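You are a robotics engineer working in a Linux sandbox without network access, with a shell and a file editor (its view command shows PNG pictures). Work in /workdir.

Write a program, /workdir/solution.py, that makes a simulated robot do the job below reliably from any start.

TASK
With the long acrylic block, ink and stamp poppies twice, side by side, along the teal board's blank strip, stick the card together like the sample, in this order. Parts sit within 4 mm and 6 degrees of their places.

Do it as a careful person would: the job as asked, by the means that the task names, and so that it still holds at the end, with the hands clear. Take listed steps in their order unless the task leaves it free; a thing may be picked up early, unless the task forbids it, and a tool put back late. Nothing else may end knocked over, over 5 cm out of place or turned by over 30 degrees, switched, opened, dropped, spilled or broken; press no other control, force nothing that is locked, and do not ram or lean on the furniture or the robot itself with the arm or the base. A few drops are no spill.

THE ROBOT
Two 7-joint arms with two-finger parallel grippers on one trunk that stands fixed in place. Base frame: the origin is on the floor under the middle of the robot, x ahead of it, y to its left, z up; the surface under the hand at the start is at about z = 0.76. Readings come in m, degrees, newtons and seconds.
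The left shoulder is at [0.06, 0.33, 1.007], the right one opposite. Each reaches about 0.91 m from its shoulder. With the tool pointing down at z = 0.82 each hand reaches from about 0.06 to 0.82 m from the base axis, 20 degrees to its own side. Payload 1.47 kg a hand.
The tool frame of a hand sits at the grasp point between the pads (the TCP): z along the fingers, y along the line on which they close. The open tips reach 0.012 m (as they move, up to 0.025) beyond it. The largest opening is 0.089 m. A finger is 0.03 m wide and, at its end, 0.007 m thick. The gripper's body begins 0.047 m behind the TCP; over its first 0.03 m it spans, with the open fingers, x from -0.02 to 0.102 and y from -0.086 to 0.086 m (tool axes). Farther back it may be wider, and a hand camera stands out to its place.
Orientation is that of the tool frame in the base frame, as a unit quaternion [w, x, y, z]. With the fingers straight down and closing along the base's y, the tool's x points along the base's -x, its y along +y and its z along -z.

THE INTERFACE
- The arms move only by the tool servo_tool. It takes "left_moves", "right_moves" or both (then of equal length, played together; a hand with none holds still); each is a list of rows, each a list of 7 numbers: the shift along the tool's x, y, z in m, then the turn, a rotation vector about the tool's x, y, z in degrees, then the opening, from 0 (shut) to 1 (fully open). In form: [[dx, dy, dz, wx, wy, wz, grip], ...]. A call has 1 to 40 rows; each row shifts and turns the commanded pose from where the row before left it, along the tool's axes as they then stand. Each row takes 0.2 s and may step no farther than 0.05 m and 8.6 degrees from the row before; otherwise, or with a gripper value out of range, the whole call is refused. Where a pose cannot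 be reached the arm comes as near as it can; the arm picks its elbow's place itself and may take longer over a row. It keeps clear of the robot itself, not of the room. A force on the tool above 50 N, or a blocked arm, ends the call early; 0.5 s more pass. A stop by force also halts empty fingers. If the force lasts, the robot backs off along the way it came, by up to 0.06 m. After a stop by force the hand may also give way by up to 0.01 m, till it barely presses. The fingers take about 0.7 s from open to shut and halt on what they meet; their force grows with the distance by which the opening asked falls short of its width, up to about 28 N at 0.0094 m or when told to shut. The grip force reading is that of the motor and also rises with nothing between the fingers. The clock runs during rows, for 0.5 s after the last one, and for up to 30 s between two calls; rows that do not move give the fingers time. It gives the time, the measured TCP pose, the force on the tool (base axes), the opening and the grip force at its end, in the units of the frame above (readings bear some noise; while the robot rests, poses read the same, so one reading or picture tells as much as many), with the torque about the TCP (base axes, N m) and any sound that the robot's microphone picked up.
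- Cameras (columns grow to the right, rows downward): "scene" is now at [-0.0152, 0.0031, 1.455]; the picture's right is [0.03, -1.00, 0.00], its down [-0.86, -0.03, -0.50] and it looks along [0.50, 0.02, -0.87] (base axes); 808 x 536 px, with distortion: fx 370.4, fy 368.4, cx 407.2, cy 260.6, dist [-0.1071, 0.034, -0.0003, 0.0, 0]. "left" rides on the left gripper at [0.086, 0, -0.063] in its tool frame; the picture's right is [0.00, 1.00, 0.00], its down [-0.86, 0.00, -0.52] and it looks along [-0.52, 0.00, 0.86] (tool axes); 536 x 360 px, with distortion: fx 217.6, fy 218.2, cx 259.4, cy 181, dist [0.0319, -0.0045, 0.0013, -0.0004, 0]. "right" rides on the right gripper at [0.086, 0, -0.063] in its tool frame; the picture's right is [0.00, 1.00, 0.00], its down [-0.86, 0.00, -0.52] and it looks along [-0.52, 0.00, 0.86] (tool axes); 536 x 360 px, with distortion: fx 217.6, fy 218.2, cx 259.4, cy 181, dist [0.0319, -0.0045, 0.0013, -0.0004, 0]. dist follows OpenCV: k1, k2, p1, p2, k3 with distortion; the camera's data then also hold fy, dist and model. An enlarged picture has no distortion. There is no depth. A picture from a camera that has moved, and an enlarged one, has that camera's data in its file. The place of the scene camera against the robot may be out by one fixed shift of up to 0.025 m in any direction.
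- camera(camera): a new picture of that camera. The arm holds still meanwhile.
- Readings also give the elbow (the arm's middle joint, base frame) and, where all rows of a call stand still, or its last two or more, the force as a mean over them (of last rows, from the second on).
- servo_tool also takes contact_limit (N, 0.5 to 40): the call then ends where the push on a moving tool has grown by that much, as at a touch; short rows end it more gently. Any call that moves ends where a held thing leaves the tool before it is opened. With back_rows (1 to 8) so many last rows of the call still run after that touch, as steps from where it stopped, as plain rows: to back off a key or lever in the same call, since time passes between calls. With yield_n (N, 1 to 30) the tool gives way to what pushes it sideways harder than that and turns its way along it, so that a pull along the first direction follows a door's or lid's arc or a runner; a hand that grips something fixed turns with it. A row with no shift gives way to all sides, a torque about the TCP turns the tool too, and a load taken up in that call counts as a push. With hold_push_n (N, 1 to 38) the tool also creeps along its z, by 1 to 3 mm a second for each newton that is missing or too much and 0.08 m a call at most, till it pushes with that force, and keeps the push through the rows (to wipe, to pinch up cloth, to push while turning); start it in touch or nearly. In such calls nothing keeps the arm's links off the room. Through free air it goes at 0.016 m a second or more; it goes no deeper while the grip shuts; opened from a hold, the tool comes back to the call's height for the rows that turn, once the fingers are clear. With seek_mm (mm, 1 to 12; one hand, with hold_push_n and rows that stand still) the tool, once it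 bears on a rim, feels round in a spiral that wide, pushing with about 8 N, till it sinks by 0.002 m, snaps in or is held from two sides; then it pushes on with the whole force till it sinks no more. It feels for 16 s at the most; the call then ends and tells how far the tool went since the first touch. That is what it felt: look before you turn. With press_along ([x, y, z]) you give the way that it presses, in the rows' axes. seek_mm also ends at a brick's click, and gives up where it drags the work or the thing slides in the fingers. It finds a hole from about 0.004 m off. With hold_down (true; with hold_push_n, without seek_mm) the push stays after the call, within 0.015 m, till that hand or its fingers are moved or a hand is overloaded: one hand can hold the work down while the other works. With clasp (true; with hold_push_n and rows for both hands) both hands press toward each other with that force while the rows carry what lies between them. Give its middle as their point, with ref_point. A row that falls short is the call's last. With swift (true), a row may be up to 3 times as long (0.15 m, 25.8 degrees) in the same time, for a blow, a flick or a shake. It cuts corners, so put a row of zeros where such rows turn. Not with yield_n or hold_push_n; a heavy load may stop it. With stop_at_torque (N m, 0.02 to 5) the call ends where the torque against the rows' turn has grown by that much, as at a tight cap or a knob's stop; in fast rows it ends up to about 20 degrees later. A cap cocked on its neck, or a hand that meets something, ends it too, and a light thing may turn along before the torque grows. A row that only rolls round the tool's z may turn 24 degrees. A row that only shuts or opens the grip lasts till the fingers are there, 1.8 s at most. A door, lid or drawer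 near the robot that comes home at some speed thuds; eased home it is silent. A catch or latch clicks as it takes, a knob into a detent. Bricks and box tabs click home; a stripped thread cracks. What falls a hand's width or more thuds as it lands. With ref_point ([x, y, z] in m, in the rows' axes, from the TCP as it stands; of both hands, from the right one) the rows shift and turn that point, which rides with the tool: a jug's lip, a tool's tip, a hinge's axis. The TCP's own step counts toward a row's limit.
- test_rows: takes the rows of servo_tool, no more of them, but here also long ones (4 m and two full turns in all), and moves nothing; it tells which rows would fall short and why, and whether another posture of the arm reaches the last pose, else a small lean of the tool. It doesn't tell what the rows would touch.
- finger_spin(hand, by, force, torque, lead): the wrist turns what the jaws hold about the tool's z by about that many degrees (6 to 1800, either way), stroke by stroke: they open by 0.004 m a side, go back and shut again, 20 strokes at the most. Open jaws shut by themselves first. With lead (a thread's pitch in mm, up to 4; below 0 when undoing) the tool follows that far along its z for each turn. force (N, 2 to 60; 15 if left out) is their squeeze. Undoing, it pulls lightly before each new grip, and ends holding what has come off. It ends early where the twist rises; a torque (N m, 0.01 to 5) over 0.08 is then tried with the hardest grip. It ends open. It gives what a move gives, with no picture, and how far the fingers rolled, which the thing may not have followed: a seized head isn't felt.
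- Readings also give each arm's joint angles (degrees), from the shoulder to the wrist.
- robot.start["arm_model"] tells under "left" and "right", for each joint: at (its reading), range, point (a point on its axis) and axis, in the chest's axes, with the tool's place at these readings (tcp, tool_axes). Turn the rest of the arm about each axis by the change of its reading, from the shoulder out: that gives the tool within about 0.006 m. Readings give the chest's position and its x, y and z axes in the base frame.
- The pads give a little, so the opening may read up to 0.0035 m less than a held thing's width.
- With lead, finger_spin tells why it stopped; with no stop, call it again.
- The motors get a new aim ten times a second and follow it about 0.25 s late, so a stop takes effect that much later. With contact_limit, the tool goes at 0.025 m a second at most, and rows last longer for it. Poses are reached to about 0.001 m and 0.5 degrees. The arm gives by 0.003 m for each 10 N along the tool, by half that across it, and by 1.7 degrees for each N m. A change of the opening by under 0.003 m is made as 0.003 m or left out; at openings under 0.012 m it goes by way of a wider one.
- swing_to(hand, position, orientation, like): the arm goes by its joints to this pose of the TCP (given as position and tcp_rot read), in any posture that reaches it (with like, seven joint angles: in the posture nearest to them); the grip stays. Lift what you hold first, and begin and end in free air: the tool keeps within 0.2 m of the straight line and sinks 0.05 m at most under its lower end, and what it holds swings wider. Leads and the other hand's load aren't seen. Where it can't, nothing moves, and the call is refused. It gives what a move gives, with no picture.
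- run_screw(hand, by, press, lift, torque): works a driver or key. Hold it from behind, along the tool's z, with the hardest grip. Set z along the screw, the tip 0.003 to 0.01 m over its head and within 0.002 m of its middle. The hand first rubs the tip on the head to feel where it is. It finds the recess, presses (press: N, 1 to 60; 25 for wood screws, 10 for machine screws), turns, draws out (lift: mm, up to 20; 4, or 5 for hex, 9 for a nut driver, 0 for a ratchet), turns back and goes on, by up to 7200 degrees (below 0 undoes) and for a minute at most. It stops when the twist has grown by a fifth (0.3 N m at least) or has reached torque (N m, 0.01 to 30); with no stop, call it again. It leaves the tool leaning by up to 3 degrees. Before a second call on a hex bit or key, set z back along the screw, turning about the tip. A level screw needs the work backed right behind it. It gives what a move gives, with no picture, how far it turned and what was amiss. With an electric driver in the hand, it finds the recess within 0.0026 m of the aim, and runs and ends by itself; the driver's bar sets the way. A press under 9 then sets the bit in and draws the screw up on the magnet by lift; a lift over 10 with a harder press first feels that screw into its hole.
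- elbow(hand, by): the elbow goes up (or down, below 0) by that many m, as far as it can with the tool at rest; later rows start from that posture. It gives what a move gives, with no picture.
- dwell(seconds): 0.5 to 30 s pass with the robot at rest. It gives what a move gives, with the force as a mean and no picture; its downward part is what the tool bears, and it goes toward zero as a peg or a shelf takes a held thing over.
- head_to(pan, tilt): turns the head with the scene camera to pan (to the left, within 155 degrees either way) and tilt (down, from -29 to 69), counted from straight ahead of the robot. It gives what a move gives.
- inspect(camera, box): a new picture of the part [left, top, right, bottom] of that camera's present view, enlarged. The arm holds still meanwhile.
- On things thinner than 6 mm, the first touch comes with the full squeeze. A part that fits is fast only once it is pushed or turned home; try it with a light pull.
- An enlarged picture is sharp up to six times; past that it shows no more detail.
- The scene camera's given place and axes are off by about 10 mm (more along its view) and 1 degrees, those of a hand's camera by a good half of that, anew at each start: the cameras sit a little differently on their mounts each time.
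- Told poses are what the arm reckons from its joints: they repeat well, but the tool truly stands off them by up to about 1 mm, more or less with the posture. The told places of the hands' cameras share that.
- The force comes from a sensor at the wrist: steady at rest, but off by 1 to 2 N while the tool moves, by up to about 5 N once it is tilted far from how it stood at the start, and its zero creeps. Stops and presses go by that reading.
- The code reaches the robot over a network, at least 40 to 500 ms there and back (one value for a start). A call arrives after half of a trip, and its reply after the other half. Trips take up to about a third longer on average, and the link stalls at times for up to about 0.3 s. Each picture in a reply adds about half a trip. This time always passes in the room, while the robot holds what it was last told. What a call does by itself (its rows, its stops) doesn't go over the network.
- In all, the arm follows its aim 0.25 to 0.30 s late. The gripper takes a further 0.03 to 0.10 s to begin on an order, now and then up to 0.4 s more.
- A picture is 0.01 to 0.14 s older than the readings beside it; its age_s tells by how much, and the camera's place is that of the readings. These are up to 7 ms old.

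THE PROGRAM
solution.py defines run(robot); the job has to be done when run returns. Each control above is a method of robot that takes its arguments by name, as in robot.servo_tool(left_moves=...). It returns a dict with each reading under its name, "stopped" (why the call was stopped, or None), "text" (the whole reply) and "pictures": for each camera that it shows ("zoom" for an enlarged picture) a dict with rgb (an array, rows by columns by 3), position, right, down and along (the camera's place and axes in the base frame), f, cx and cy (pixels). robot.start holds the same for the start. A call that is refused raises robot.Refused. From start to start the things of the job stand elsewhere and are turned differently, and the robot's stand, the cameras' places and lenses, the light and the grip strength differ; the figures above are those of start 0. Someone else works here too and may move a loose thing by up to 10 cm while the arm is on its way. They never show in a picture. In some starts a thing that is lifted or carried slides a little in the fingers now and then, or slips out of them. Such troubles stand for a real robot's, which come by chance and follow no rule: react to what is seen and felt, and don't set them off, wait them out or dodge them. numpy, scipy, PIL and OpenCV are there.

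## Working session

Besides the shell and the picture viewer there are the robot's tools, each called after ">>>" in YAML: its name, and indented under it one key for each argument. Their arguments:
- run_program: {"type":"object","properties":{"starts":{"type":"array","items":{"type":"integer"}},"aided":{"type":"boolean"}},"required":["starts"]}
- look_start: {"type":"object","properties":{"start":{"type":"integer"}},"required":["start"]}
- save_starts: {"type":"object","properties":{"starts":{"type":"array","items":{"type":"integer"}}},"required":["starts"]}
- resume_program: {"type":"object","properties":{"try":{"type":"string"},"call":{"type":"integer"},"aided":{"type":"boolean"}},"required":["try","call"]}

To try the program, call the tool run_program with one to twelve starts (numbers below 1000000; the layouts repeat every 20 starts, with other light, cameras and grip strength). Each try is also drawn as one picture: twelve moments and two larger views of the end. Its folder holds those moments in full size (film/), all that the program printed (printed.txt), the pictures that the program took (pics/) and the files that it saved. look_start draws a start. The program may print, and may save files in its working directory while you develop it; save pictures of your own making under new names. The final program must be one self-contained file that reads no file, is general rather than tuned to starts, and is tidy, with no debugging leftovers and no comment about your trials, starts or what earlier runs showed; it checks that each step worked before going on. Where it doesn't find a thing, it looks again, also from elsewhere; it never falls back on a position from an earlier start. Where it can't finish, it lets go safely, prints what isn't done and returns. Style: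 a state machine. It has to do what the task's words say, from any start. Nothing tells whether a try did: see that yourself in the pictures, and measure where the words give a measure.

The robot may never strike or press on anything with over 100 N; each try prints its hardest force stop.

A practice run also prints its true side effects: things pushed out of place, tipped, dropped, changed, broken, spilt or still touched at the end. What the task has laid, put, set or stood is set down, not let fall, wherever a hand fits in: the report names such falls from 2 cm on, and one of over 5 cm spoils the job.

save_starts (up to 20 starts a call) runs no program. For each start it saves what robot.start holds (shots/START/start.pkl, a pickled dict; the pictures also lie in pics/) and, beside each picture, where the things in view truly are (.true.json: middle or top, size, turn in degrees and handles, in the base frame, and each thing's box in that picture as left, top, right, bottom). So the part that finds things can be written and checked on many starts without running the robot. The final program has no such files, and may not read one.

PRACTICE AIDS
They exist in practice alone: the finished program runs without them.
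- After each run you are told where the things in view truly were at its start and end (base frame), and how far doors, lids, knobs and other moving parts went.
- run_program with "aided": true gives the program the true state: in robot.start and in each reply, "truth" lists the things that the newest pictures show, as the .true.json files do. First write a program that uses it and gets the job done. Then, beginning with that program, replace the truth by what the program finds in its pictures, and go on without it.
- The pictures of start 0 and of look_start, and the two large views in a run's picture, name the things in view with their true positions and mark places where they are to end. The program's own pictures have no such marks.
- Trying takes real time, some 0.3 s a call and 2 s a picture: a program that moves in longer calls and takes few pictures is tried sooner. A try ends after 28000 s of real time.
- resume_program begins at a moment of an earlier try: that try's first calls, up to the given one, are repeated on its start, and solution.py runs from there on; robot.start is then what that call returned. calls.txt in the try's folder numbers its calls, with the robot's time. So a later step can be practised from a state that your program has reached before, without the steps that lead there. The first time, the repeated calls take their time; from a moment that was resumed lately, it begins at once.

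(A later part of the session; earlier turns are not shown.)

```bash
cd /workdir; sed -n 1,330p dev/parts/p5_job.py
```

```text
# ---------------------------------------------------------------- the job

INK_FORCE, STAMP_FORCE, STICK_FORCE = 14.0, 20.0, 7.0
BLOCK_CARRY_Z = 0.80     # heights of a carried thing's base: low, in case it slips out
PART_CARRY_Z = 0.7875
LANE = 18 * MM           # parts travel along this line of the card, clear of easel and stands
GAP = 1.8 * MM           # left between neighbours, so that none comes to lie on another's edge
TOLERANCE = 4 * MM, 6    # of a place, in distance and turn
LEAN = 8.0               # of a hand that presses a part on: a finger's edge clings less than the flat tips
PINCH_LEAN = 12.0        # of a hand that takes a part off a flat top: the fingers' corners reach under its edge ...
PINCH_SINK = 1.8 * MM    # ... and are kept down by aiming so much deeper
WIPE = 3 * MM            # the fingertips slide this far to come off a part that clings to them
SUPPORTS = (TABLE_Z, BOARD_Z, CARD_Z, CARD_Z + PAPER, STAND_Z, STAND_Z + PAPER)
MOST_PICKS, MOST_NUDGES, MOST_WIPES, MOST_SETBACKS, MOST_STAMPINGS = 8, 6, 6, 8, 4


class State(Enum):
    SURVEY = auto()          # arms aside; find board, ink pad and block
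    CALIBRATE = auto()       # each hand measures its camera and its height on the card
    FIND = auto()            # look at the thing in turn and decide what it needs
    PICK = auto()
    INK = auto()
    STAMP = auto()
    CHECK_PRINT = auto()
    PUT_BACK = auto()        # the block
    LAY = auto()             # a part
    BRUSH = auto()           # off a neighbour's edge
    NUDGE = auto()           # into its place
    PRESS = auto()
    WIPE_OFF = auto()        # the fingertips from a part that clings to them
    NEXT = auto()
    RECOVER = auto()
    FINISH = auto()
    DONE = auto()


class Job:
    """Each state is the method of its name and returns the next state; a Setback leads to RECOVER."""

    def __init__(self, robot):
        self.robot = robot
        self.left, self.right = Hand(robot, 'left'), Hand(robot, 'right')
        self.card_pattern = Pattern(pale, CARD_OUTLINE, 8 * MM, 0.5 * MM, least=0.45)
        self.print_pattern = print_pattern()
        self.block = self.pad = self.strip = self.block_home = self.label_photo = None
        self.parts, self.to_do = [], []
        self.calibrated = False
        self.block_step = State.INK                  # what comes next with the block in hand
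        self.prints = self.stampings = self.setbacks = 0
        self.flaws = []

    def run(self):
        state = State.SURVEY
        while state is not State.DONE:
            try:
                state = getattr(self, state.name.lower())()
            except (Setback, self.robot.Refused) as trouble:
                print(f'{state.name.lower()}: {trouble}')
                self.setbacks += 1
                if state is State.FINISH:
                    break
                state = State.RECOVER if self.setbacks <= MOST_SETBACKS else State.FINISH
        self.report()

    @property
    def thing(self):
        return self.to_do[0]

    # ------------------------------------------------------------ states

    def survey(self):
        for hand in (self.left, self.right):
            hand.park()
        card = self.find_board()
        self.left.card = self.right.card = card
        self.parts = card_parts(card, self.left, self.right)
        self.strip = self.parts[0]
        beside_board = card * spot(150, -370)
        self.block = Thing('acrylic block', self.right, label_pattern(), BLOCK_OUTLINE, 360, beside_board,
                           TABLE_Z, face=LABEL_Z - TABLE_Z, thickness=0.02, bite=16 * MM)
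        self.pad = Thing('ink pad', self.right, Pattern(navy, FELT_OUTLINE, 5 * MM), FELT_OUTLINE, 180,
                         beside_board, TABLE_Z, 0.0125)
        self.to_do = [self.block] + self.parts
        for thing in (self.block, self.pad):
            self.search_with_head(thing)
        return State.CALIBRATE

    def calibrate(self):
        rough = self.right.card
        self.calibrate_hand(self.left)
        self.left.park()
        self.right.card = self.left.card
        self.calibrate_hand(self.right)
        for part in self.parts:
            part.pose = part.hand.card * part.stand
        for thing in (self.block, self.pad):
            thing.pose = self.right.card * rough.inverse() * thing.pose
        self.locate(self.pad)
        self.calibrated = True
        return State.FIND

    def find(self):
        thing = self.thing
        self.other_hand().park()
        view = self.locate(thing)
        if thing is self.block:
            if self.block_home is None:
                self.block_home, self.label_photo = thing.pose, photo_pattern(view, LABEL_OUTLINE, thing.pose, LABEL_Z)
            at_home = thing.pose.close_to(self.block_home, 0.035, 15) and thing.base == TABLE_Z
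            return State.NEXT if self.prints == len(PRINT_PLACES) and at_home else State.PICK
        if thing is self.strip and thing.pattern.colour is white:
            self.judge_prints(view)
            thing.pattern = photo_pattern(view, thing.outline, thing.pose, thing.base + thing.face)
        if self.card_has_moved(thing.hand, view):
            return State.FIND
        if thing.stuck:
            if not self.in_place(thing, *TOLERANCE):
                self.flaws.append(f'the {thing.name} is stuck off its place')
            return State.NEXT
        if not self.in_place(thing, 15 * MM, 36 if thing.slack == 0 else 10):
            return State.PICK
        gap = clearance(thing.pose.at(thing.outline), self.stuck_outlines(thing.hand, thing.place_z))
        if gap < GAP / 2 and not thing.brushed:
            return State.BRUSH
        straight = min(4.0, np.degrees(4.4 * MM / np.ptp(thing.outline[:, 1])))
        return State.PRESS if self.in_place(thing, 3 * MM, straight) else State.NUDGE

    def pick(self):
        thing, hand = self.thing, self.thing.hand
        if thing.picks >= MOST_PICKS:
            return State.FINISH
        thing.picks += 1
        pose = self.best_grip(thing)[0]
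        thing.failed_grips.append(pose)
        pinch = thing.thickness == PAPER and (thing.base < STAND_Z or len(thing.failed_grips) > 1)
        top = thing.base + thing.thickness + tip_reach(thing.width)      # the hand's height with the tips at its top
        hand.fly(pose, top + 0.02, self.opening_for(thing))
        if pinch:
            top += 2 * MM
            hand.settle(pose * Pose((-0.8 * TIPS_CORNER, 0)), top + 6 * MM)
            hand.lean((0, PINCH_LEAN))
            pose = hand.pose
        else:
            hand.settle(pose, top + 5 * MM)
        if hand.touch(top - thing.bite):
            swing = tip_reach(thing.width) - tip_reach(hand.opening)     # the tips sink as they close
            if hand.position[2] + swing > top - (12 * MM if thing is self.block else -MM):
                raise Setback(f'the fingers landed on something at the {thing.name}')
            hand.shift((0, 0, swing - pinch * PINCH_SINK))
        hand.set_opening(0 if thing is self.block else thing.width - 4 * MM)
        if not hand.holding:
            raise Setback(f'the fingers missed the {thing.name}')
        thing.failed_grips.clear()
        thing.held, thing.hang = pose.inverse() * thing.pose, hand.position[2] - thing.base
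        thing.brushed, thing.nudges = False, 0
        if self.block_step is State.STAMP:
            self.block_step = State.INK
        self.measure_grip(thing)
        hand.rise_to(self.carry_height(thing))
        return self.use_for(thing)

    def ink(self):
        self.locate(self.pad)
        felt = self.pad.pose.turned_towards(self.right.card.yaw, 180)
        for a in (2.5, -2.5):    # the felt is hardly larger than the stamp
            self.set_stamp_on(felt * spot(a, 0), FELT_Z)
            if self.block.hang - tip_reach(self.block.width) > 10 * MM:
                self.release(self.block, FELT_Z)     # it has slid down: take it anew while the pad bears it
                return State.FIND
            self.right.press(INK_FORCE, 0.5)
        self.block_step = State.STAMP
        return self.block_step

    def stamp(self):
        self.locate(self.strip)
        self.set_stamp_on(self.strip.pose * PRINT_PLACES[self.prints], self.strip.base + PAPER)
        self.block_step = State.CHECK_PRINT
        self.stampings += 1
        self.right.press(STAMP_FORCE, 1.5)
        return self.block_step

    def check_print(self):
        self.go_beside(self.pad)
        view = self.head_view(self.strip.pose, 0.12)
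        strip, _ = self.strip.find_in(view, self.strip.pose, self.strip.base, 0.05, 10)
        if strip is None:
            raise Setback('the strip is out of sight')
        place = strip * PRINT_PLACES[self.prints]
        if match(view, self.print_pattern, place, self.strip.base + PAPER, 12 * MM, 8)[1] >= self.print_pattern.least:
            self.prints += 1
        elif self.stampings >= MOST_STAMPINGS:
            return State.FINISH
        self.block_step = State.INK if self.prints < len(PRINT_PLACES) else State.PUT_BACK
        return self.block_step

    def put_back(self):
        hand, block = self.right, self.block
        for a, b in ((0, 0), (30, 0), (-30, 0), (0, 30), (0, -30)):
            self.bring_block(self.block_home * spot(a, b), TABLE_Z + 0.02)
            if hand.touch(TABLE_Z + block.hang - 5 * MM) and hand.position[2] - block.hang < TABLE_Z + 4 * MM:
                self.release(block, TABLE_Z)
                return State.FIND
        raise Setback('there is no room for the block')

    def lay(self):
        part, hand = self.thing, self.thing.hand
        hover = part.place_z + 7 * MM + part.depth
        self.carry(part, hand.card * part.place)
        hand.move((self.hand_pose(part, hand.card * part.place), hover))
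        if self.card_has_moved(hand, self.look_past_load(hand)):
            return State.LAY
        pose = self.hand_pose(part, self.aim_for(part))
        hand.fly(pose, hover)
        hand.settle(pose, hover)
        self.check_held(part)
        if self.finger_room(part, hand.pose, self.stuck_outlines(hand)) < 5 * MM:
            hand.touch(CARD_Z + PAPER + MM + part.depth)             # the tips stay off the stuck parts
        elif not hand.touch(part.place_z + part.depth - 3 * MM):
            raise Setback(f'the {part.name} met nothing at its place')
        self.release(part, part.place_z)
        return State.FIND

    def brush(self):
        """Pass the fingertips from the neighbours over the part's edge: should it lean on them, it drops off."""
        part = self.thing
        outward = np.sign(part.place.xy[0] - self.strip.place.xy[0])
        part.brushed = True
        for b in part.ends:
            start = np.array((-outward * (part.width / 2 + 11 * MM), b))
            self.sweep(part.pose.at(start), part.pose.at(start + (outward * 8 * MM, 0)), CARD_Z + PAPER + 1.2 * MM)
        return State.FIND

    def nudge(self):
        """Push the part to its place with the side of the fingertips, from where it stands out most."""
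        part, hand = self.thing, self.thing.hand
        part.nudges += 1
        aim = self.aim_for(part)
        off = aim.inverse() * part.pose.turned_towards(aim.yaw, part.symmetry or 1)
        reach = part.outline.max(axis=0) + TIPS_OUTLINE.max(axis=0)
        neighbours = self.stuck_outlines(hand, part.place_z)
        on_neighbour = clearance(part.pose.at(part.outline), neighbours) < -MM
        pushes = [(off.at((0, b)), np.array((1, 0))) for b in part.ends] + [(off.xy, np.array((0, 1)))]
        for point, axis in sorted(pushes, key=lambda push: -abs(push[0] @ push[1])):
            error, side = abs(point @ axis), axis * np.sign(point @ axis)
            start, end = point + side * (reach + 4 * MM), point + side * (reach - error)
            room = clearance(aim.at(start + TIPS_OUTLINE), neighbours) > MM
            if error > MM and (room or on_neighbour) and part.nudges <= MOST_NUDGES:
                self.sweep(aim.at(start), aim.at(end), (part.base if room else part.place_z + PAPER) + 0.8 * MM)
                part.pose = Pose((part.pose.xy + aim.xy) / 2, part.pose.yaw)
                return State.FIND
        return State.PRESS if self.in_place(part, *TOLERANCE) else State.PICK

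    def press(self):
        part, hand = self.thing, self.thing.hand
        for b in part.press_spots:
            self.poise(hand, part.pose.at((0, b * MM)) + rot2(hand.card.yaw) @ (TIPS_EDGE, 0))
            hand.lean((-LEAN * np.sign(wrap(hand.yaw - hand.card.yaw)), 0))
            marks = self.marks_around(part)
            if not hand.dab(STICK_FORCE):
                raise Setback(f'the fingertips met nothing at the {part.name}')
            if not self.stays_behind(part, marks):
                return State.WIPE_OFF
        part.stuck = True
        return State.FIND

    def wipe_off(self):
        """Set what clings to the fingertips down again, and slide them off it."""
        part, hand = self.thing, self.thing.hand
        part.wipes += 1
        top = part.base + part.thickness + tip_reach(0)
        hand.shift((0, 0, top + 4 * MM - hand.aim[2]))
        if not hand.touch(top - 3 * MM):
            raise Setback(f'the fingertips met nothing at the {part.name}')
        hand.press(STICK_FORCE, 0.5, rest=0.6 * MM)
        for _ in range(3):
            hand.shift(lift(rot2(hand.card.yaw) @ (0, (-1) ** part.wipes * WIPE / 3), 0))
        if part.wipes > MOST_WIPES:
            return State.FINISH
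        marks = self.marks_around(part)
        hand.shift((0, 0, 6 * MM))
        return State.FIND if self.stays_behind(part, marks) else State.WIPE_OFF

    def next(self):
        self.to_do.pop(0)
        self.setbacks = 0
        return State.FIND if self.to_do else State.FINISH

    def recover(self):
        if not self.calibrated:
            return State.SURVEY
        thing, hand = self.thing, self.thing.hand
        if thing.held is not None:
            if hand.holding:
                hand.rise_to(self.carry_height(thing))
                return self.use_for(thing)
            thing.pose, thing.held = hand.pose * thing.held, None
        elif hand.holding:
            hand.set_opening(self.opening_for(thing))
        hand.rise_to(self.look_height(thing))
        self.other_hand().park()
        if self.setbacks > 2:
            hand.park()
        self.search(thing)
        return State.FIND

    def finish(self):
        if self.to_do and self.thing.held is not None and self.thing.hand.holding:
            thing = self.thing
            if thing is self.block:
                thing.hand.move((self.hand_pose(thing, self.block_home), self.carry_height(thing)))
            thing.hand.touch(TABLE_Z + thing.depth - 3 * MM)
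            self.release(thing, thing.hand.position[2] - thing.hang)
        for hand in (self.left, self.right):
            hand.park()
        return State.DONE

    def report(self):
        undone = [f'print {number} is missing' for number in range(self.prints + 1, len(PRINT_PLACES) + 1)]
        if self.block in self.to_do and self.block.picks:
            undone.append('the block may not be back in its place')
        undone += [f'the {part.name} is not stuck on' for part in self.parts if not part.stuck]
        undone += self.flaws
        print('Not done: ' + '; '.join(undone) + '.' if undone else 'The card is stamped and stuck together.')

    # ------------------------------------------------------------ finding things

    def find_board(self):
        """The card's rough pose, from the teal board in the head's picture."""
        pattern = Pattern(teal, BOARD_OUTLINE, 24 * MM, 3 * MM, least=0.5)
        for pan, tilt in ((None, None), (0, 60), (20, 50), (-20, 50)):
```

```bash
cd /workdir; sed -n 331,720p dev/parts/p5_job.py
```

```text
            if pan is not None:
                self.robot.head_to(pan=pan, tilt=tilt)
            view = View(self.robot.camera(camera='scene')['pictures']['scene'])
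            card, quality = match(view, pattern, Pose((0.45, 0)), BOARD_Z, 0.35, 30)
            if quality >= pattern.least:
                return card
        raise Setback('the teal board is not in sight')

    def calibrate_hand(self, hand):
        """Feel the card's height, then fit the camera's mount to views of the card from three sides."""
        hand.fly(hand.card * spot(0, 0, 90 * hand.sign), 1.0, OPEN)
        card, quality = match(hand.look(), self.card_pattern, hand.card, CARD_Z, 0.08, 10)
        if quality < self.card_pattern.least:
            raise Setback('the card is not in sight')
        z = CARD_Z + tip_reach(0)
        hand.fly(card * spot(-10, 0, 90 * hand.sign), z + 0.025, 0)
        if not hand.touch(z - 0.02):
            raise Setback('the card was not felt')
        hand.level += hand.position[2] - z
        hand.follow()
        hand.rise_to(z + 0.02)
        sightings = []
        for turn, z in ((90, 0.85), (90, 0.935), (170, 0.935), (10, 0.935)):
            hand.fly(card * spot(-10, 0, turn * hand.sign), z, OPEN)
            view = View(hand.look().picture)
            pose, quality = match(view, self.card_pattern, card, CARD_Z, 0.05, 10)
            if quality >= self.card_pattern.least:
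                sightings.append((view, pose))
        fix, card, agreement = fit_camera(sightings) if len(sightings) >= 3 else (None, None, 0)
        if agreement < 0.6:
            raise Setback('the views of the card do not agree')
        hand.fix, hand.card = fix, card

    def card_has_moved(self, hand, view):
        """Over the card, bring its pose up to date from a view; True if it was far off."""
        old = hand.card
        if depth_in(CARD_OUTLINE, old.local(hand.pose.xy)) < 0:
            return False
        for part in self.parts:
            if part.held is None:
                self.hide_part(view, hand, part)
        card = fit_card(view, old) or self.seek_card(hand)
        for either in (self.left, self.right):
            either.card = card * old.inverse() * either.card
        for part in self.parts:
            if part is not self.thing:
                part.pose = card * old.inverse() * part.pose
        return not card.close_to(old, 4 * MM, 3)

    def seek_card(self, hand):
        """Find the card anew, from high above."""
        card = hand.card
        for reach, turn in ((0.12, 30), (0.02, 5)):
            hand.fly(card * spot(-10, 0, 90 * hand.sign), TRAVEL_Z)
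            view = self.look_past_load(hand)
            card, quality = match(view, self.card_pattern, card, CARD_Z, reach, turn)
        if quality < self.card_pattern.least:
            raise Setback('the card is not in sight')
        return fit_card(view, card) or card

    def head_view(self, pose, half):
        """An enlarged picture from the head of the square around a pose."""
        whole = View(self.robot.camera(camera='scene')['pictures']['scene'])
        corners = whole.project(lift(pose.xy + rectangle(2, 2) / MM * half, BOARD_Z))
        size = np.array(whole.clear.shape[::-1])
        low = np.clip(corners.min(axis=0), 0, size - 40)
        box = [int(value) for value in (*low, *np.clip(corners.max(axis=0), low + 40, size))]
        return View(self.robot.inspect(camera='scene', box=box)['pictures']['zoom'])

    def look_past_load(self, hand):
        """A view from a hand, without the thing that it carries."""
        view, load, z = hand.look(), self.thing, hand.position[2]
        if load.held is not None:
            view.hide(prism((hand.pose * load.held).at(1.05 * load.outline), z - load.depth,
                            z - load.hang + load.thickness))
        return view

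    def look_for(self, thing):
        return self.hide_lookalikes(self.look_past_load(thing.hand), thing)

    def hide_lookalikes(self, view, thing):
        if thing.place is not None:
            for part in self.parts:
                if part is not thing and part.pattern.colour is thing.pattern.colour:
                    self.hide_part(view, thing.hand, part)
        return view

    def hide_part(self, view, hand, part):
        view.hide(prism(self.seen_by(hand, part).at(part.outline), part.base, part.base + part.thickness))

    def locate(self, thing):
        """Bring a thing's pose up to date from close by; returns the view that shows it."""
        for _ in range(4):
            if self.block.held is not None:
                self.go_beside(thing)
            else:
                thing.hand.fly(self.best_grip(thing)[0], self.look_height(thing), self.opening_for(thing))
            view = self.look_for(thing)
            pose, _ = thing.find_in(view, thing.pose, thing.base, 0.03, 12)
            if pose is None:
                self.search(thing)
                continue
            as_expected = pose.close_to(thing.pose, 6 * MM, 8)
            thing.pose = pose
            if as_expected:
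                return view
            self.measure_base(thing)
        raise Setback(f'the {thing.name} is not seen clearly')

    def search(self, thing):
        """Look for a thing from above, from several sides, and at last with the head."""
        hand, last = thing.hand, thing.pose
        yaw = hand.yaw if self.block.held is not None else hand.card.yaw + 90 * hand.sign
        supports = (TABLE_Z,) if thing is self.pad else (TABLE_Z, CARD_Z, STAND_Z)
        for a, back in ((0, 0.03), (0.04, 0.11), (0.04, -0.06)):
            hand.fly(Pose(last.xy + (a, 0), yaw) * Pose((-back, 0)), TRAVEL_Z)
            if self.spot_in(self.look_for(thing), thing, last, 0.13, supports):
                break
        else:
            hand.park()
            self.search_with_head(thing)
        self.measure_base(thing)

    def search_with_head(self, thing):
        for x, y in ((0, 0), (0.2, 0), (0, -0.25), (0, 0.25), (0.2, -0.25), (0.2, 0.25)):
            middle = Pose(thing.pose.xy + (x, y), thing.pose.yaw)
            view = self.hide_lookalikes(self.head_view(middle, 0.2), thing)
            if self.spot_in(view, thing, middle, 0.2, (thing.base,)):
                return
        raise Setback(f'the {thing.name} is nowhere in sight')

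    def spot_in(self, view, thing, middle, reach, supports):
        """Search a wide area of a view, at any turn; True if the thing is there."""
        easel = thing.hand.card.at(EASEL_OUTLINE)
        view.hide(prism(easel, BOARD_Z, EASEL_Z))
        finds = [(*thing.find_in(view, middle, base, reach, 180), base) for base in supports]
        pose, _, base = max(finds, key=lambda find: find[1])
        if pose is None or depth_in(easel, pose.xy) > -15 * MM:
            return False
        thing.pose, thing.base = pose, base
        return True

    def measure_base(self, thing):
        """Find what a thing lies on: at its true height, views from two sides agree on its place."""
        if thing is self.pad:
            return
        hand, views = thing.hand, []
        for side in (1, -1):
            if self.block.held is not None:
                self.go_beside(thing, 20 * MM * (side - 1))
            else:
                grip = self.best_grip(thing)[0]
                hand.fly(grip * spot(-20, 0) if side < 0 else grip * spot(20, 0), thing.base + 0.12)
            views.append(self.look_for(thing))
        finds = []
        for base in (base for base in SUPPORTS if base > self.floor_under(thing) - MM):
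            (first, quality), (second, other) = (thing.find_in(view, thing.pose, base, 0.03, 12) for view in views)
            if first and second:
                finds.append((first.distance(second) / MM - 5 * (quality + other), base, second))
        if finds:
            _, thing.base, thing.pose = min(finds, key=lambda find: find[0])

    def measure_grip(self, thing):
        """See how a thing sits in the fingers that have just closed on it; their pads set a part's turn."""
        if thing is self.block:
            return self.watch_block()
        hand = thing.hand
        pose, _ = thing.find_in(self.hide_lookalikes(hand.look(), thing), hand.pose * thing.held, thing.base, 8 * MM, 12)
        if pose is not None:
            thing.held = Pose(hand.pose.local(pose.xy), thing.held.yaw)

    def watch_block(self):
        """See how the block sits now; its label's size in the picture tells how far it has slid."""
        hand, block = self.right, self.block
        self.check_held(block)
        view, near = hand.look(), hand.pose * block.held

        def fit(hang):
            return *match(view, self.label_photo, near, hand.position[2] - hang + block.face, 0.014, 6), hang

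        best = fit(block.hang)
        for step in (MM, -MM):
            while (other := fit(best[2] + step))[1] > best[1] + 0.002:
                best = other
        if best[1] >= self.label_photo.least:
            block.held, block.hang = hand.pose.inverse() * best[0], best[2]

    def check_held(self, thing):
        if not thing.hand.holding:
            raise Setback(f'the {thing.name} slipped out')

    def judge_prints(self, view):
        for number, place in enumerate(PRINT_PLACES, 1):
            place = self.strip.pose * place
            found, _ = match(view, self.print_pattern, place, self.strip.base + PAPER, 12 * MM, 8)
            if not found.close_to(place, *TOLERANCE):
                self.flaws.append(f'print {number} is off its place')

    # ------------------------------------------------------------ planning

    def other_hand(self):
        return self.left if self.thing.hand is self.right else self.right

    def use_for(self, thing):
        """The state that goes on with a thing in the hand."""
        return self.block_step if thing is self.block else State.LAY

    def seen_by(self, hand, part):
        return hand.card * part.hand.card.inverse() * part.pose

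    def in_place(self, part, distance, degrees):
        place = part.hand.card * part.place
        return part.pose.close_to(place, distance, degrees if part.symmetry else 180, part.symmetry or 360)

    def opening_for(self, thing):
        return OPEN if thing is self.block else thing.width + 12 * MM

    def look_height(self, thing):
        return max(thing.base, BOARD_Z) + 0.058

    def carry_height(self, thing):
        return thing.depth + max(BLOCK_CARRY_Z if thing is self.block else PART_CARRY_Z, thing.base + 8 * MM)

    def stuck_outlines(self, hand, level=CARD_Z):
        """The outlines of the stuck parts that stand above a level."""
        return [self.seen_by(hand, part).at(part.outline) for part in self.parts
                if part.stuck and part.base + part.thickness > level + MM]

    def floor_under(self, thing):
        """The highest level that is sure to lie under a thing's middle."""
        card = thing.hand.card
        levels = [(card.at(BOARD_OUTLINE), BOARD_Z), (card.at(CARD_OUTLINE), CARD_Z)]
        levels += [(outline, CARD_Z + PAPER) for outline in self.stuck_outlines(thing.hand) if not thing.stuck]
        return max((z for outline, z in levels if depth_in(outline, thing.pose.xy) > 4 * MM), default=TABLE_Z)

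    def finger_room(self, thing, pose, outlines):
        """How far the fingertips beside a thing stay from these outlines, with the hand at this pose."""
        across = thing.width / 2 / MM + 7
        return min(clearance(pose.at(rectangle(30, 12, (0, side * across))), outlines) for side in (1, -1))

    def best_grip(self, thing):
        """The hand's pose for taking a thing, and the room that its fingers have there."""
        hand = thing.hand
        others = [part for part in self.parts if part is not thing]
        in_the_way = [self.seen_by(hand, part).at(part.outline) for part in others
                      if part.base + part.face > thing.base + MM]
        if thing.base < STAND_Z or thing.failed_grips:
            in_the_way += [(hand.card * part.stand).at((0.75, 0.9) * part.outline) for part in self.parts]
        if thing.base < BRACKET_Z - MM or thing.failed_grips:
            in_the_way += [hand.card.at(outline) for outline in BRACKET_OUTLINES]
        choices = []
        for grip in thing.grips():
            pose = (thing.pose * grip).turned_towards(162 * hand.sign, 360)
            if not 35 <= hand.sign * pose.yaw <= 290:
                continue
            room = self.finger_room(thing, pose, in_the_way)
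            from_easel = clearance(pose.at(CAMERA_OUTLINE), [hand.card.at(EASEL_OUTLINE)])
            failures = sum(pose.close_to(failed, 12 * MM, 15) for failed in thing.failed_grips)
            merit = (min(room, MM) + 3 * min(from_easel, 6 * MM) - 2 * MM * failures
                     - 0.05 * np.linalg.norm(grip.xy) - 0.002 * MM * abs(pose.yaw - 90 * hand.sign))
            choices.append((merit, pose, room))
        return max(choices, key=lambda choice: choice[0])[1:]

    def aim_for(self, part):
        """The part's place, eased away from the neighbours that are stuck already."""
        hand = part.hand
        place = hand.card * part.place
        if part.beneath:
            return Pose((place.xy + part.beneath.pose.xy) / 2, place.yaw)
        neighbours = self.stuck_outlines(hand)
        changes = [(a, 0, yaw) for a in np.arange(-1.75, 2, 0.25) for yaw in (-1, -0.5, 0, 0.5, 1)]
        poses = [place * spot(*change) for change in sorted(changes, key=lambda change: np.dot((1, 0, 0.3), np.abs(change)))]
        return max(poses, key=lambda pose: round(min(clearance(pose.at(part.outline), neighbours), GAP), 4))

    def hand_pose(self, thing, pose):
        """Where the hand has to be for the thing in it to have this pose."""
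        return (pose * thing.held.inverse()).turned_towards(162 * thing.hand.sign, 360)

    # ------------------------------------------------------------ handling

    def go_beside(self, thing, farther=0.0):
        """With the block in hand, go where the camera sees past it to a thing."""
        hand = self.right
        over = self.hand_pose(self.block, Pose(thing.pose.xy, hand.card.yaw))
        aside = (0.09 if thing is self.pad else 0.07) + farther
        hand.rise_to(self.carry_height(self.block))
        hand.move((Pose(over.at((5 * MM, 0)) + rot2(hand.card.yaw) @ (aside, 0), over.yaw),
                   self.carry_height(self.block)))

    def carry(self, thing, pose):
        """Carry a thing low over a pose."""
        hand, z = thing.hand, self.carry_height(thing)
        hand.rise_to(z)
        goal = self.hand_pose(thing, pose)
        here, there = hand.card.inverse() * hand.pose, hand.card.inverse() * goal
        if thing is not self.block and abs(here.xy[1] - there.xy[1]) > 0.03:
            hand.move(*((hand.card * Pose((LANE, end.xy[1]), end.yaw), z) for end in (here, there)))
        hand.move((goal, z))

    def bring_block(self, pose, base):
        """Carry the block over a pose, and lower it to base until it is seen to hang just there."""
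        hand, block = self.right, self.block
        self.carry(block, pose)
        self.watch_block()
        for _ in range(3):
            hang = block.hang
            hand.settle(self.hand_pose(block, pose), base + block.depth)
            self.watch_block()
            if abs(block.hang - hang) < 1.5 * MM and (hand.pose * block.held).close_to(pose, 1 * MM, 1.5):
                break

    def set_stamp_on(self, pose, level):
        """Lower the stamp straight down until it touches what lies at this pose and level."""
        self.bring_block(pose, level + 6 * MM)
        if not self.right.touch(level + self.block.hang - 4 * MM):
            raise Setback('the stamp met nothing')

    def poise(self, hand, xy):
        """Bring the shut fingertips over a point of the card, just clear of the parts, without swinging the camera round."""
        if hand.opening > 0:
            hand.set_opening(0)
        pose = Pose(xy, hand.card.yaw + 90).turned_towards(hand.yaw, 180)
        z = self.thing.base + self.thing.thickness + 6 * MM + tip_reach(0)
        hand.rise_to(z)
        hand.settle(pose, z)

    def sweep(self, start, end, level):
        """Move the shut fingertips gently from start to end at this level, unless something is in their way."""
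        hand = self.thing.hand
        self.poise(hand, start)
        if not hand.touch(level + tip_reach(0)):
            hand.shift(lift(end - start, 0), contact_limit=3.0)
            hand.shift(lift(2 * MM * (start - end) / np.linalg.norm(start - end), 0))

    def marks_around(self, part):
        """How the card looks around the fingertips that are over a part."""
        hand, corner = part.hand, CARD_OUTLINE.max(axis=0)
        around = np.clip(hand.card.local(hand.pose.xy) + rectangle(70, 70), -corner, corner)
        return photo_pattern(hand.look(), around, hand.card, CARD_Z + PAPER)

    def stays_behind(self, part, marks):
        """With the fingertips just raised from a part: True if neither the card nor the part comes up with them."""
        hand = part.hand
        view = hand.look()
        resting, *lifted = (match(view, marks, hand.card, CARD_Z + PAPER + rise * MM, 0.7 * MM, 0)[1]
                            for rise in (0, 3, 4.5, 6))
        if resting < max(lifted):
            return False
        hand.rise_to(self.look_height(part))
        view, rise = self.look_for(part), hand.position[2] - tip_reach(0) - part.base - part.thickness
        resting, lifted = (part.find_in(view, part.pose, base, 8 * MM, 6)[1] for base in (part.base, part.base + rise))
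        return resting > max(lifted, 0.5)

    def release(self, thing, base):
        hand = thing.hand
        thing.pose, thing.base, thing.held = hand.pose * thing.held, base, None
        hand.set_opening(OPEN if thing is self.block else thing.width + 8 * MM)
        hand.rise_to(self.look_height(thing))


def run(robot):
    Job(robot).run()
```

```bash
cd /workdir/dev; diff -ru parts_v74 parts; cat droptest2.py; cat drops.sh build.sh; cat /tmp/j74.py | head -20; cat judge.py
```

```text
diff -ru parts_v74/p1_geometry.py parts/p1_geometry.py
--- parts_v74/p1_geometry.py	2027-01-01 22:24:46.059257493 +0000
+++ parts/p1_geometry.py	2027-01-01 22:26:20.382379490 +0000
@@ -7,6 +7,7 @@
 from contextlib import suppress
 from dataclasses import dataclass, field
 from enum import Enum, auto
+from itertools import product
 
 import cv2
 import numpy as np
@@ -20,6 +21,7 @@
 LABEL_Z = 0.764          # back of the stamp, seen through the block
 BOARD_Z = 0.771
 CARD_Z = 0.7726
+BRACKET_Z = 0.775        # the corners that hold the card on the board
 FELT_Z = 0.778
 STAND_Z = 0.7788         # top of the little stands that hold the parts ready
 EASEL_Z = 0.892
diff -ru parts_v74/p3_things.py parts/p3_things.py
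--- parts_v74/p3_things.py	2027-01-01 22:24:46.059749432 +0000
+++ parts/p3_things.py	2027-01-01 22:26:20.381164750 +0000
@@ -3,6 +3,8 @@
 CARD_OUTLINE = rectangle(108, 139.7)
 BOARD_OUTLINE = rectangle(210, 510, (40, 0))         # in the card's frame, like the easel
 EASEL_OUTLINE = rectangle(72, 152, (109, 0))
+BRACKET_OUTLINES = [rectangle(*size, np.multiply(middle, corner)) for corner in product((1, -1), repeat=2)
+                    for size, middle in (((26, 7), (48, 73.5)), ((7, 26), (57.5, 63.5)))]
 BLOCK_OUTLINE = rectangle(59, 148)
 STRIP_OUTLINE = rectangle(57, 140)
 BORDER_OUTLINE = rectangle(10, 140)
diff -ru parts_v74/p4_hand.py parts/p4_hand.py
--- parts_v74/p4_hand.py	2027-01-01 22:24:46.059922012 +0000
+++ parts/p4_hand.py	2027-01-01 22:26:20.382615050 +0000
@@ -4,7 +4,9 @@
 GOOD_POSTURE = [25, -45, -50, 125, -35, 90, -110]
 CAMERA_OUTLINE = rectangle(40, 50, (-82, 0))         # in the hand's frame
 TIPS_OUTLINE = rectangle(12, 30)                     # the shut fingertips, closing along a
-TIPS_EDGE = 4 * MM                                   # from their middle to the edge of their flat end
+TIPS_EDGE = 4 * MM                                   # from their middle to the edge of their flat end ...
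+TIPS_CORNER = 13 * MM                                # ... and to its corners
+UPRIGHT = (0, 0)
 
 
 class Setback(Exception):
@@ -16,8 +18,9 @@
     return 0.055 * np.sqrt(1 - (0.6448 - (OPEN - opening) / 0.11) ** 2) - 0.029
 
 
-def downward(yaw):
-    return Rotation.from_euler('yz', (180, yaw), degrees=True)
+def downward(yaw, lean=UPRIGHT):
+    """The tool's axes at this turn, leaning by so much about the two axes of the hand's flat frame."""
+    return Rotation.from_euler('yxz', (180 + lean[1], lean[0], yaw), degrees=True)
 
 
 class Hand:
@@ -30,7 +33,7 @@
         self.reading = robot.start
         self.fix, self.level = np.zeros(6), 0.0      # corrections of its camera and its heights
         self.card = None                             # the card's pose as this hand sees it
-        self.tare, self.parked, self.leaning = np.zeros(3), False, False
+        self.tare, self.parked, self.leaning = np.zeros(3), False, UPRIGHT
         self.opening, self.yaw = float(self.read('finger_gap')), 0.0
         self.follow()
 
@@ -82,9 +85,9 @@
         raise Setback(stopped or f'the {self.side} arm fell short')
 
     def move(self, *waypoints, step=0.03):
-        """Go upright in straight lines through (pose, height) waypoints."""
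-        if self.leaning:
-            self.lean(np.zeros(3))
+        """Go in straight lines through (pose, height) waypoints; upright, unless a load was gripped leaning."""
+        if self.leaning != UPRIGHT and not self.holding:
+            self.lean(UPRIGHT)
         path = [np.r_[self.aim, self.yaw]]
         for pose, z in waypoints:
             goal = np.r_[pose.xy, z, pose.yaw]
@@ -94,22 +97,22 @@
         for first in range(1, len(path), 24):
             stretch = path[first:first + 24]
             self.yaw = stretch[-1][3]
-            self.send([self.row_to(point[:3], downward(point[3])) for point in stretch])
+            self.send([self.row_to(point[:3], downward(point[3], self.leaning)) for point in stretch])
 
     def shift(self, by, **options):
         """Move without turning."""
         count = int(max(1, np.ceil(np.linalg.norm(by) / 0.03)))
         return self.send([self.row_to(self.aim + np.asarray(by) / count, self.axes) for _ in range(count)], **options)
 
-    def lean(self, turn):
-        """Tilt about the fingertips, by this rotation vector from upright."""
+    def lean(self, angles):
+        """Tilt about the fingertips, to these angles from upright."""
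         reach = (0, 0, tip_reach(self.opening))
         tips = self.aim + self.axes.apply(reach)
-        goal = Rotation.from_rotvec(turn, degrees=True) * downward(self.yaw)
+        goal = downward(self.yaw, angles)
         halfway = Rotation.concatenate([self.axes, goal]).mean()
-        self.leaning = True
+        self.leaning = self.leaning if angles == UPRIGHT else angles
         self.send([self.row_to(tips - axes.apply(reach), axes) for axes in (halfway, goal)])
-        self.leaning = bool(np.any(turn))
+        self.leaning = angles
 
     def rise_to(self, z):
         if self.aim[2] < z - MM:
@@ -177,7 +180,7 @@
         position, yaw = [0.35, 0.5 * self.sign, 1.08], 90.0 * self.sign
         self.reading = self.robot.swing_to(hand=self.side, position=position, like=GOOD_POSTURE,
                                            orientation=np.roll(downward(yaw).as_quat(), 1).tolist())
-        self.yaw, self.parked = yaw, True
+        self.yaw, self.parked, self.leaning = yaw, True, UPRIGHT
         self.follow()
 
     def look(self):
diff -ru parts_v74/p5_job.py parts/p5_job.py
--- parts_v74/p5_job.py	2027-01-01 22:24:46.060196582 +0000
+++ parts/p5_job.py	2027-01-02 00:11:22.307101626 +0000
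@@ -5,7 +5,10 @@
 PART_CARRY_Z = 0.7875
 LANE = 18 * MM           # parts travel along this line of the card, clear of easel and stands
 GAP = 1.8 * MM           # left between neighbours, so that none comes to lie on another's edge
+TOLERANCE = 4 * MM, 6    # of a place, in distance and turn
 LEAN = 8.0               # of a hand that presses a part on: a finger's edge clings less than the flat tips
+PINCH_LEAN = 12.0        # of a hand that takes a part off a flat top: the fingers' corners reach under its edge ...
+PINCH_SINK = 1.8 * MM    # ... and are kept down by aiming so much deeper
 WIPE = 3 * MM            # the fingertips slide this far to come off a part that clings to them
 SUPPORTS = (TABLE_Z, BOARD_Z, CARD_Z, CARD_Z + PAPER, STAND_Z, STAND_Z + PAPER)
 MOST_PICKS, MOST_NUDGES, MOST_WIPES, MOST_SETBACKS, MOST_STAMPINGS = 8, 6, 6, 8, 4
@@ -111,7 +114,7 @@
         if self.card_has_moved(thing.hand, view):
             return State.FIND
         if thing.stuck:
-            if not self.in_place(thing, 4 * MM, 6):
+            if not self.in_place(thing, *TOLERANCE):
                 self.flaws.append(f'the {thing.name} is stuck off its place')
             return State.NEXT
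         if not self.in_place(thing, 15 * MM, 36 if thing.slack == 0 else 10):
@@ -120,7 +123,7 @@
         if gap < GAP / 2 and not thing.brushed:
             return State.BRUSH
         straight = min(4.0, np.degrees(4.4 * MM / np.ptp(thing.outline[:, 1])))
-        return State.PRESS if self.in_place(thing, 3 * MM, straight) or thing.nudges >= MOST_NUDGES else State.NUDGE
+        return State.PRESS if self.in_place(thing, 3 * MM, straight) else State.NUDGE
 
     def pick(self):
         thing, hand = self.thing, self.thing.hand
@@ -129,19 +132,27 @@
         thing.picks += 1
         pose = self.best_grip(thing)[0]
         thing.failed_grips.append(pose)
+        pinch = thing.thickness == PAPER and (thing.base < STAND_Z or len(thing.failed_grips) > 1)
         top = thing.base + thing.thickness + tip_reach(thing.width)      # the hand's height with the tips at its top
-        swing = tip_reach(thing.width) - tip_reach(hand.opening)         # the tips sink as they close
         hand.fly(pose, top + 0.02, self.opening_for(thing))
-        hand.settle(pose, top + 5 * MM)
+        if pinch:
+            top += 2 * MM
+            hand.settle(pose * Pose((-0.8 * TIPS_CORNER, 0)), top + 6 * MM)
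+            hand.lean((0, PINCH_LEAN))
+            pose = hand.pose
+        else:
+            hand.settle(pose, top + 5 * MM)
         if hand.touch(top - thing.bite):
-            if hand.position[2] + swing > top - (12 * MM if thing is self.block else MM):
+            swing = tip_reach(thing.width) - tip_reach(hand.opening)     # the tips sink as they close
+            if hand.position[2] + swing > top - (12 * MM if thing is self.block else -MM):
                 raise Setback(f'the fingers landed on something at the {thing.name}')
-            hand.shift((0, 0, swing))
+            hand.shift((0, 0, swing - pinch * PINCH_SINK))
         hand.set_opening(0 if thing is self.block else thing.width - 4 * MM)
         if not hand.holding:
             raise Setback(f'the fingers missed the {thing.name}')
         thing.failed_grips.clear()
-        thing.held, thing.hang, thing.brushed = pose.inverse() * thing.pose, hand.position[2] - thing.base, False
+        thing.held, thing.hang = pose.inverse() * thing.pose, hand.position[2] - thing.base
+        thing.brushed, thing.nudges = False, 0
         if self.block_step is State.STAMP:
             self.block_step = State.INK
         self.measure_grip(thing)
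@@ -227,22 +238,23 @@
         off = aim.inverse() * part.pose.turned_towards(aim.yaw, part.symmetry or 1)
         reach = part.outline.max(axis=0) + TIPS_OUTLINE.max(axis=0)
         neighbours = self.stuck_outlines(hand, part.place_z)
+        on_neighbour = clearance(part.pose.at(part.outline), neighbours) < -MM
         pushes = [(off.at((0, b)), np.array((1, 0))) for b in part.ends] + [(off.xy, np.array((0, 1)))]
         for point, axis in sorted(pushes, key=lambda push: -abs(push[0] @ push[1])):
             error, side = abs(point @ axis), axis * np.sign(point @ axis)
             start, end = point + side * (reach + 4 * MM), point + side * (reach - error)
-            if error > MM and clearance(aim.at(start + TIPS_OUTLINE), neighbours) > MM:
-                self.sweep(aim.at(start), aim.at(end), part.base + 0.8 * MM)
+            room = clearance(aim.at(start + TIPS_OUTLINE), neighbours) > MM
+            if error > MM and (room or on_neighbour) and part.nudges <= MOST_NUDGES:
+                self.sweep(aim.at(start), aim.at(end), (part.base if room else part.place_z + PAPER) + 0.8 * MM)
                 part.pose = Pose((part.pose.xy + aim.xy) / 2, part.pose.yaw)
                 return State.FIND
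-        return State.PRESS
+        return State.PRESS if self.in_place(part, *TOLERANCE) else State.PICK
 
     def press(self):
         part, hand = self.thing, self.thing.hand
-        a_axis, b_axis = rot2(hand.card.yaw).T
         for b in part.press_spots:
-            self.poise(hand, part.pose.at((0, b * MM)) + TIPS_EDGE * a_axis)
-            hand.lean(lift(-LEAN * b_axis, 0))
+            self.poise(hand, part.pose.at((0, b * MM)) + rot2(hand.card.yaw) @ (TIPS_EDGE, 0))
+            hand.lean((-LEAN * np.sign(wrap(hand.yaw - hand.card.yaw)), 0))
             marks = self.marks_around(part)
             if not hand.dab(STICK_FORCE):
                 raise Setback(f'the fingertips met nothing at the {part.name}')
@@ -471,7 +483,7 @@
                 hand.fly(grip * spot(-20, 0) if side < 0 else grip * spot(20, 0), thing.base + 0.12)
             views.append(self.look_for(thing))
         finds = []
-        for base in SUPPORTS:
+        for base in (base for base in SUPPORTS if base > self.floor_under(thing) - MM):
             (first, quality), (second, other) = (thing.find_in(view, thing.pose, base, 0.03, 12) for view in views)
             if first and second:
                 finds.append((first.distance(second) / MM - 5 * (quality + other), base, second))
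@@ -511,7 +523,7 @@
         for number, place in enumerate(PRINT_PLACES, 1):
             place = self.strip.pose * place
             found, _ = match(view, self.print_pattern, place, self.strip.base + PAPER, 12 * MM, 8)
-            if not found.close_to(place, 4 * MM, 6):
+            if not found.close_to(place, *TOLERANCE):
                 self.flaws.append(f'print {number} is off its place')
 
     # ------------------------------------------------------------ planning
@@ -544,6 +556,13 @@
         return [self.seen_by(hand, part).at(part.outline) for part in self.parts
                 if part.stuck and part.base + part.thickness > level + MM]
 
+    def floor_under(self, thing):
+        """The highest level that is sure to lie under a thing's middle."""
+        card = thing.hand.card
+        levels = [(card.at(BOARD_OUTLINE), BOARD_Z), (card.at(CARD_OUTLINE), CARD_Z)]
+        levels += [(outline, CARD_Z + PAPER) for outline in self.stuck_outlines(thing.hand) if not thing.stuck]
+        return max((z for outline, z in levels if depth_in(outline, thing.pose.xy) > 4 * MM), default=TABLE_Z)
+
     def finger_room(self, thing, pose, outlines):
         """How far the fingertips beside a thing stay from these outlines, with the hand at this pose."""
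         across = thing.width / 2 / MM + 7
@@ -557,6 +576,8 @@
                       if part.base + part.face > thing.base + MM]
         if thing.base < STAND_Z or thing.failed_grips:
             in_the_way += [(hand.card * part.stand).at((0.75, 0.9) * part.outline) for part in self.parts]
+        if thing.base < BRACKET_Z - MM or thing.failed_grips:
+            in_the_way += [hand.card.at(outline) for outline in BRACKET_OUTLINES]
         choices = []
         for grip in thing.grips():
             pose = (thing.pose * grip).turned_towards(162 * hand.sign, 360)

# ======== drop test (whole job)
_cal = Job.calibrate
def _c(j):
    r = _cal(j); j.rng = np.random.default_rng(SEED + int(j.right.card.xy[0] * 1e6)); j.dropped = set(); return r
Job.calibrate = _c
_carry = Job.carry
def _k(j, thing, pose):
    if thing.name in j.dropped or thing is j.block or not DROP(thing): return _carry(j, thing, pose)
    j.dropped.add(thing.name); hand, z = thing.hand, j.carry_height(thing); hand.rise_to(z)
    way = [hand.pose]; move = hand.move
    hand.move = lambda *w, **k: way.extend(p for p, _ in w); _carry(j, thing, pose); del hand.move
    s = np.r_[0, np.cumsum([a.distance(b) for a, b in zip(way, way[1:])])]; u = j.rng.uniform(LOW, 1.0) * s[-1]
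    at = Pose([np.interp(u, s, [p.xy[k] for p in way]) for k in (0, 1)], np.interp(u, s, [p.yaw for p in way]))
    hand.move(*[(p, z) for p, t in zip(way, s) if t < u], (at, z)); o = hand.opening
    hand.set_opening(thing.width + 6 * MM); hand.shift((0, 0, 0.012)); hand.set_opening(o)
    _L(f'DROP {thing.name} at {hand.card.inverse() * at * thing.held}')
    raise Setback('dropped')
Job.carry = _k
_fin = Job.finish
def _finish(j):
    if j.to_do:
        t = j.thing; _L(f'RESULT {t.name} FAILED picks {t.picks} nudges {t.nudges} at {t.hand.card.inverse() * t.pose} base {t.base*1000:.1f}'); t.held = None
        j.to_do = [p for p in j.to_do[1:] if p.beneath is not t]; j.setbacks = 0; t.hand.rise_to(0.86)
        if j.to_do: return State.FIND
    return _fin(j)
Job.finish = _finish
_next = Job.next
def _n(j):
    t = j.thing
    if t.place: _L(f'RESULT {t.name} ok picks {t.picks} nudges {t.nudges} err {(t.hand.card * t.place).inverse() * t.pose}')
    return _next(j)
Job.next = _n
#!/bin/bash
for d in /workdir/runs/$1_start*; do echo "== $(basename $d)"; grep -E "^DROP|^RESULT|SETBACK|^FINAL|CLING" $d/log.txt | grep -v "lay dropped" | sed 's/   SETBACK /  ! /' | cut -c1-190 | uniq -c | sed 's/^ *1 //; s/^ *//'; done
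#!/bin/bash
cd /workdir/dev
cat parts/p[1-5]_*.py > sol.py
if [ "$1" = final ]; then cp sol.py ../solution.py; else cat sol.py wrap.py > ../solution.py; fi
python3 -c "import sol" && wc -l sol.py
import sys; sys.path.insert(0,'/workdir/dev')
from judge import *
judge('074',{
50:((.345,-.04),[(.357,-.04,-90),(.321,-.04,-90),(.391,-.04,-90),(.303,-.009,-90),(.302,-.061,-91),(.302,-.092,-89),(.303,-.061,-91),(.302,-.092,-91)]),
51:((.295,.16),[(.305,.16,-90),(.269,.159,-90),(.34,.159,-90),(.25,.192,-90),(.251,.14,-89),(.25,.108,-91),(.251,.139,-89),(.249,.107,-84)]),
52:((.295,.06),[(.308,.06,-91),(.273,.06,-92),(.344,.06,-92),(.254,.092,-90),(.254,.039,-90),(.253,.008,-91),(.254,.038,-90),(.253,.008,-90)]),
53:((.345,-.04),[(.359,-.039,-91),(.324,-.04,-92),(.395,-.04,-91),(.306,-.008,-90),(.305,-.061,-90),(.303,-.093,-91),(.305,-.061,-89),(.303,-.092,-90)]),
54:((.345,.11),[(.355,.11,-89),(.319,.108,-90),(.39,.11,-89),(.3,.141,-90),(.3,.088,-90),(.3,.058,-90),(.3,.088,-90),(.3,.056,-90)]),
55:((.295,.06),[(.31,.06,-90),(.275,.061,-90),(.345,.061,-90),(.255,.093,-90),(.256,.039,-92),(.255,.007,-93),(.256,.039,-90),(.256,.008,-91)]),
56:((.395,.06),[(.409,.06,-90),(.374,.059,-89),(.445,.061,-89),(.356,.093,-90),(.355,.038,-90),(.355,.007,-92),(.356,.038,-91),(.356,.007,-91)]),
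57:((.395,.01),[(.404,.01,-90),(.368,.009,-90),(.439,.01,-90),(.35,.042,-90),(.349,-.011,-90),(.349,-.044,-92),(.35,-.011,-90),(.349,-.043,-89)]),
58:((.445,.01),[(.457,.009,-89),(.422,.01,-89),(.492,.01,-88),(.404,.042,-89),(.402,-.011,-89),(.403,-.042,-89),(.404,-.011,-90),(.404,-.042,-91)]),
59:((.345,.01),[(.356,.01,-90),(.321,.01,-90),(.392,.01,-90),(.304,.043,-91),(.302,-.012,-92),(.301,-.043,-91),(.302,-.013,-89),(.302,-.043,-90)]),
})
import sys
sys.path.insert(0,'/workdir/dev')
from ds import *
GO=[(13.5,0),(-20.5,0),(47.5,0),(-40,32),(-40,-21),(-40,-52),(-40,-21),(-40,-52)]
def judge(run, data):
    tiles=[]
    for s,(card_xy,truth) in data.items():
        d=f'/workdir/runs/{run}_start{s}'
        fix,lev,card0=cal(d,card_xy)
        n=len(files(d))-3
        v=View(load(d,n),fix)
        near=Pose(np.array(truth[0][:2])-(0.0135,0),truth[0][2]+90)
        off=np.array(card_xy)-card0.xy           # hand's reckoning against the truth
        near=Pose(near.xy-off,0.5*near.yaw)
        for (x,y,yaw),o in zip(truth,[STRIP_OUTLINE,BORDER_OUTLINE,BORDER_OUTLINE,BANNER_OUTLINE,POPPY_OUTLINE,POPPY_OUTLINE]):
            v.hide(prism(Pose(np.array((x,y))-off,yaw+90).at(o),CARD_Z,CARD_Z+PAPER))
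        c=None
        for da in (0,1,-1,2,-2):
            c=c or fit_card(v,near*spot(da,0))
        if c is None: print(s,'no fit'); continue
        end=Pose(c.xy+off,c.yaw-card0.yaw)
        out=[]
        for (x,y,yaw),g in zip(truth,GO):
            e=end.local((x,y))*1000-g; out.append((np.hypot(*e),yaw+90-end.yaw))
        print(s,'card moved',np.round((end.xy-card_xy)*1000,1),round(end.yaw,1),'| mm',' '.join(f'{a:.1f}' for a,b in out),'| deg',' '.join(f'{b:.0f}' for a,b in out))
        # the strip with its prints, from a higher view
        best=None
        for i in range(n,n-60,-1):
            p=load(d,i)
            if 'left' not in p['name']: continue
            w=View(p,fix); a,b=np.meshgrid(np.linspace(62,-62,248),np.linspace(78,-78,312),indexing='ij')
            px=w.project(lift(c.at(np.stack([a,b],-1)*MM),CARD_Z+PAPER)).astype(np.float32)
            img=cv2.remap(p['rgb'],px,None,cv2.INTER_LINEAR); dark=(img.max(-1)<45).mean()
            if best is None or (i>n-6 and dark<best[0]): best=(dark,img)
        img=best[1].copy(); cv2.putText(img,str(s),(4,16),0,0.6,(255,255,0),2); tiles.append(img)
    while len(tiles)%4: tiles.append(np.zeros_like(tiles[0]))
    cv2.imwrite('/tmp/a.png',np.vstack([np.hstack(tiles[i:i+4]) for i in range(0,len(tiles),4)])[...,::-1])
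```

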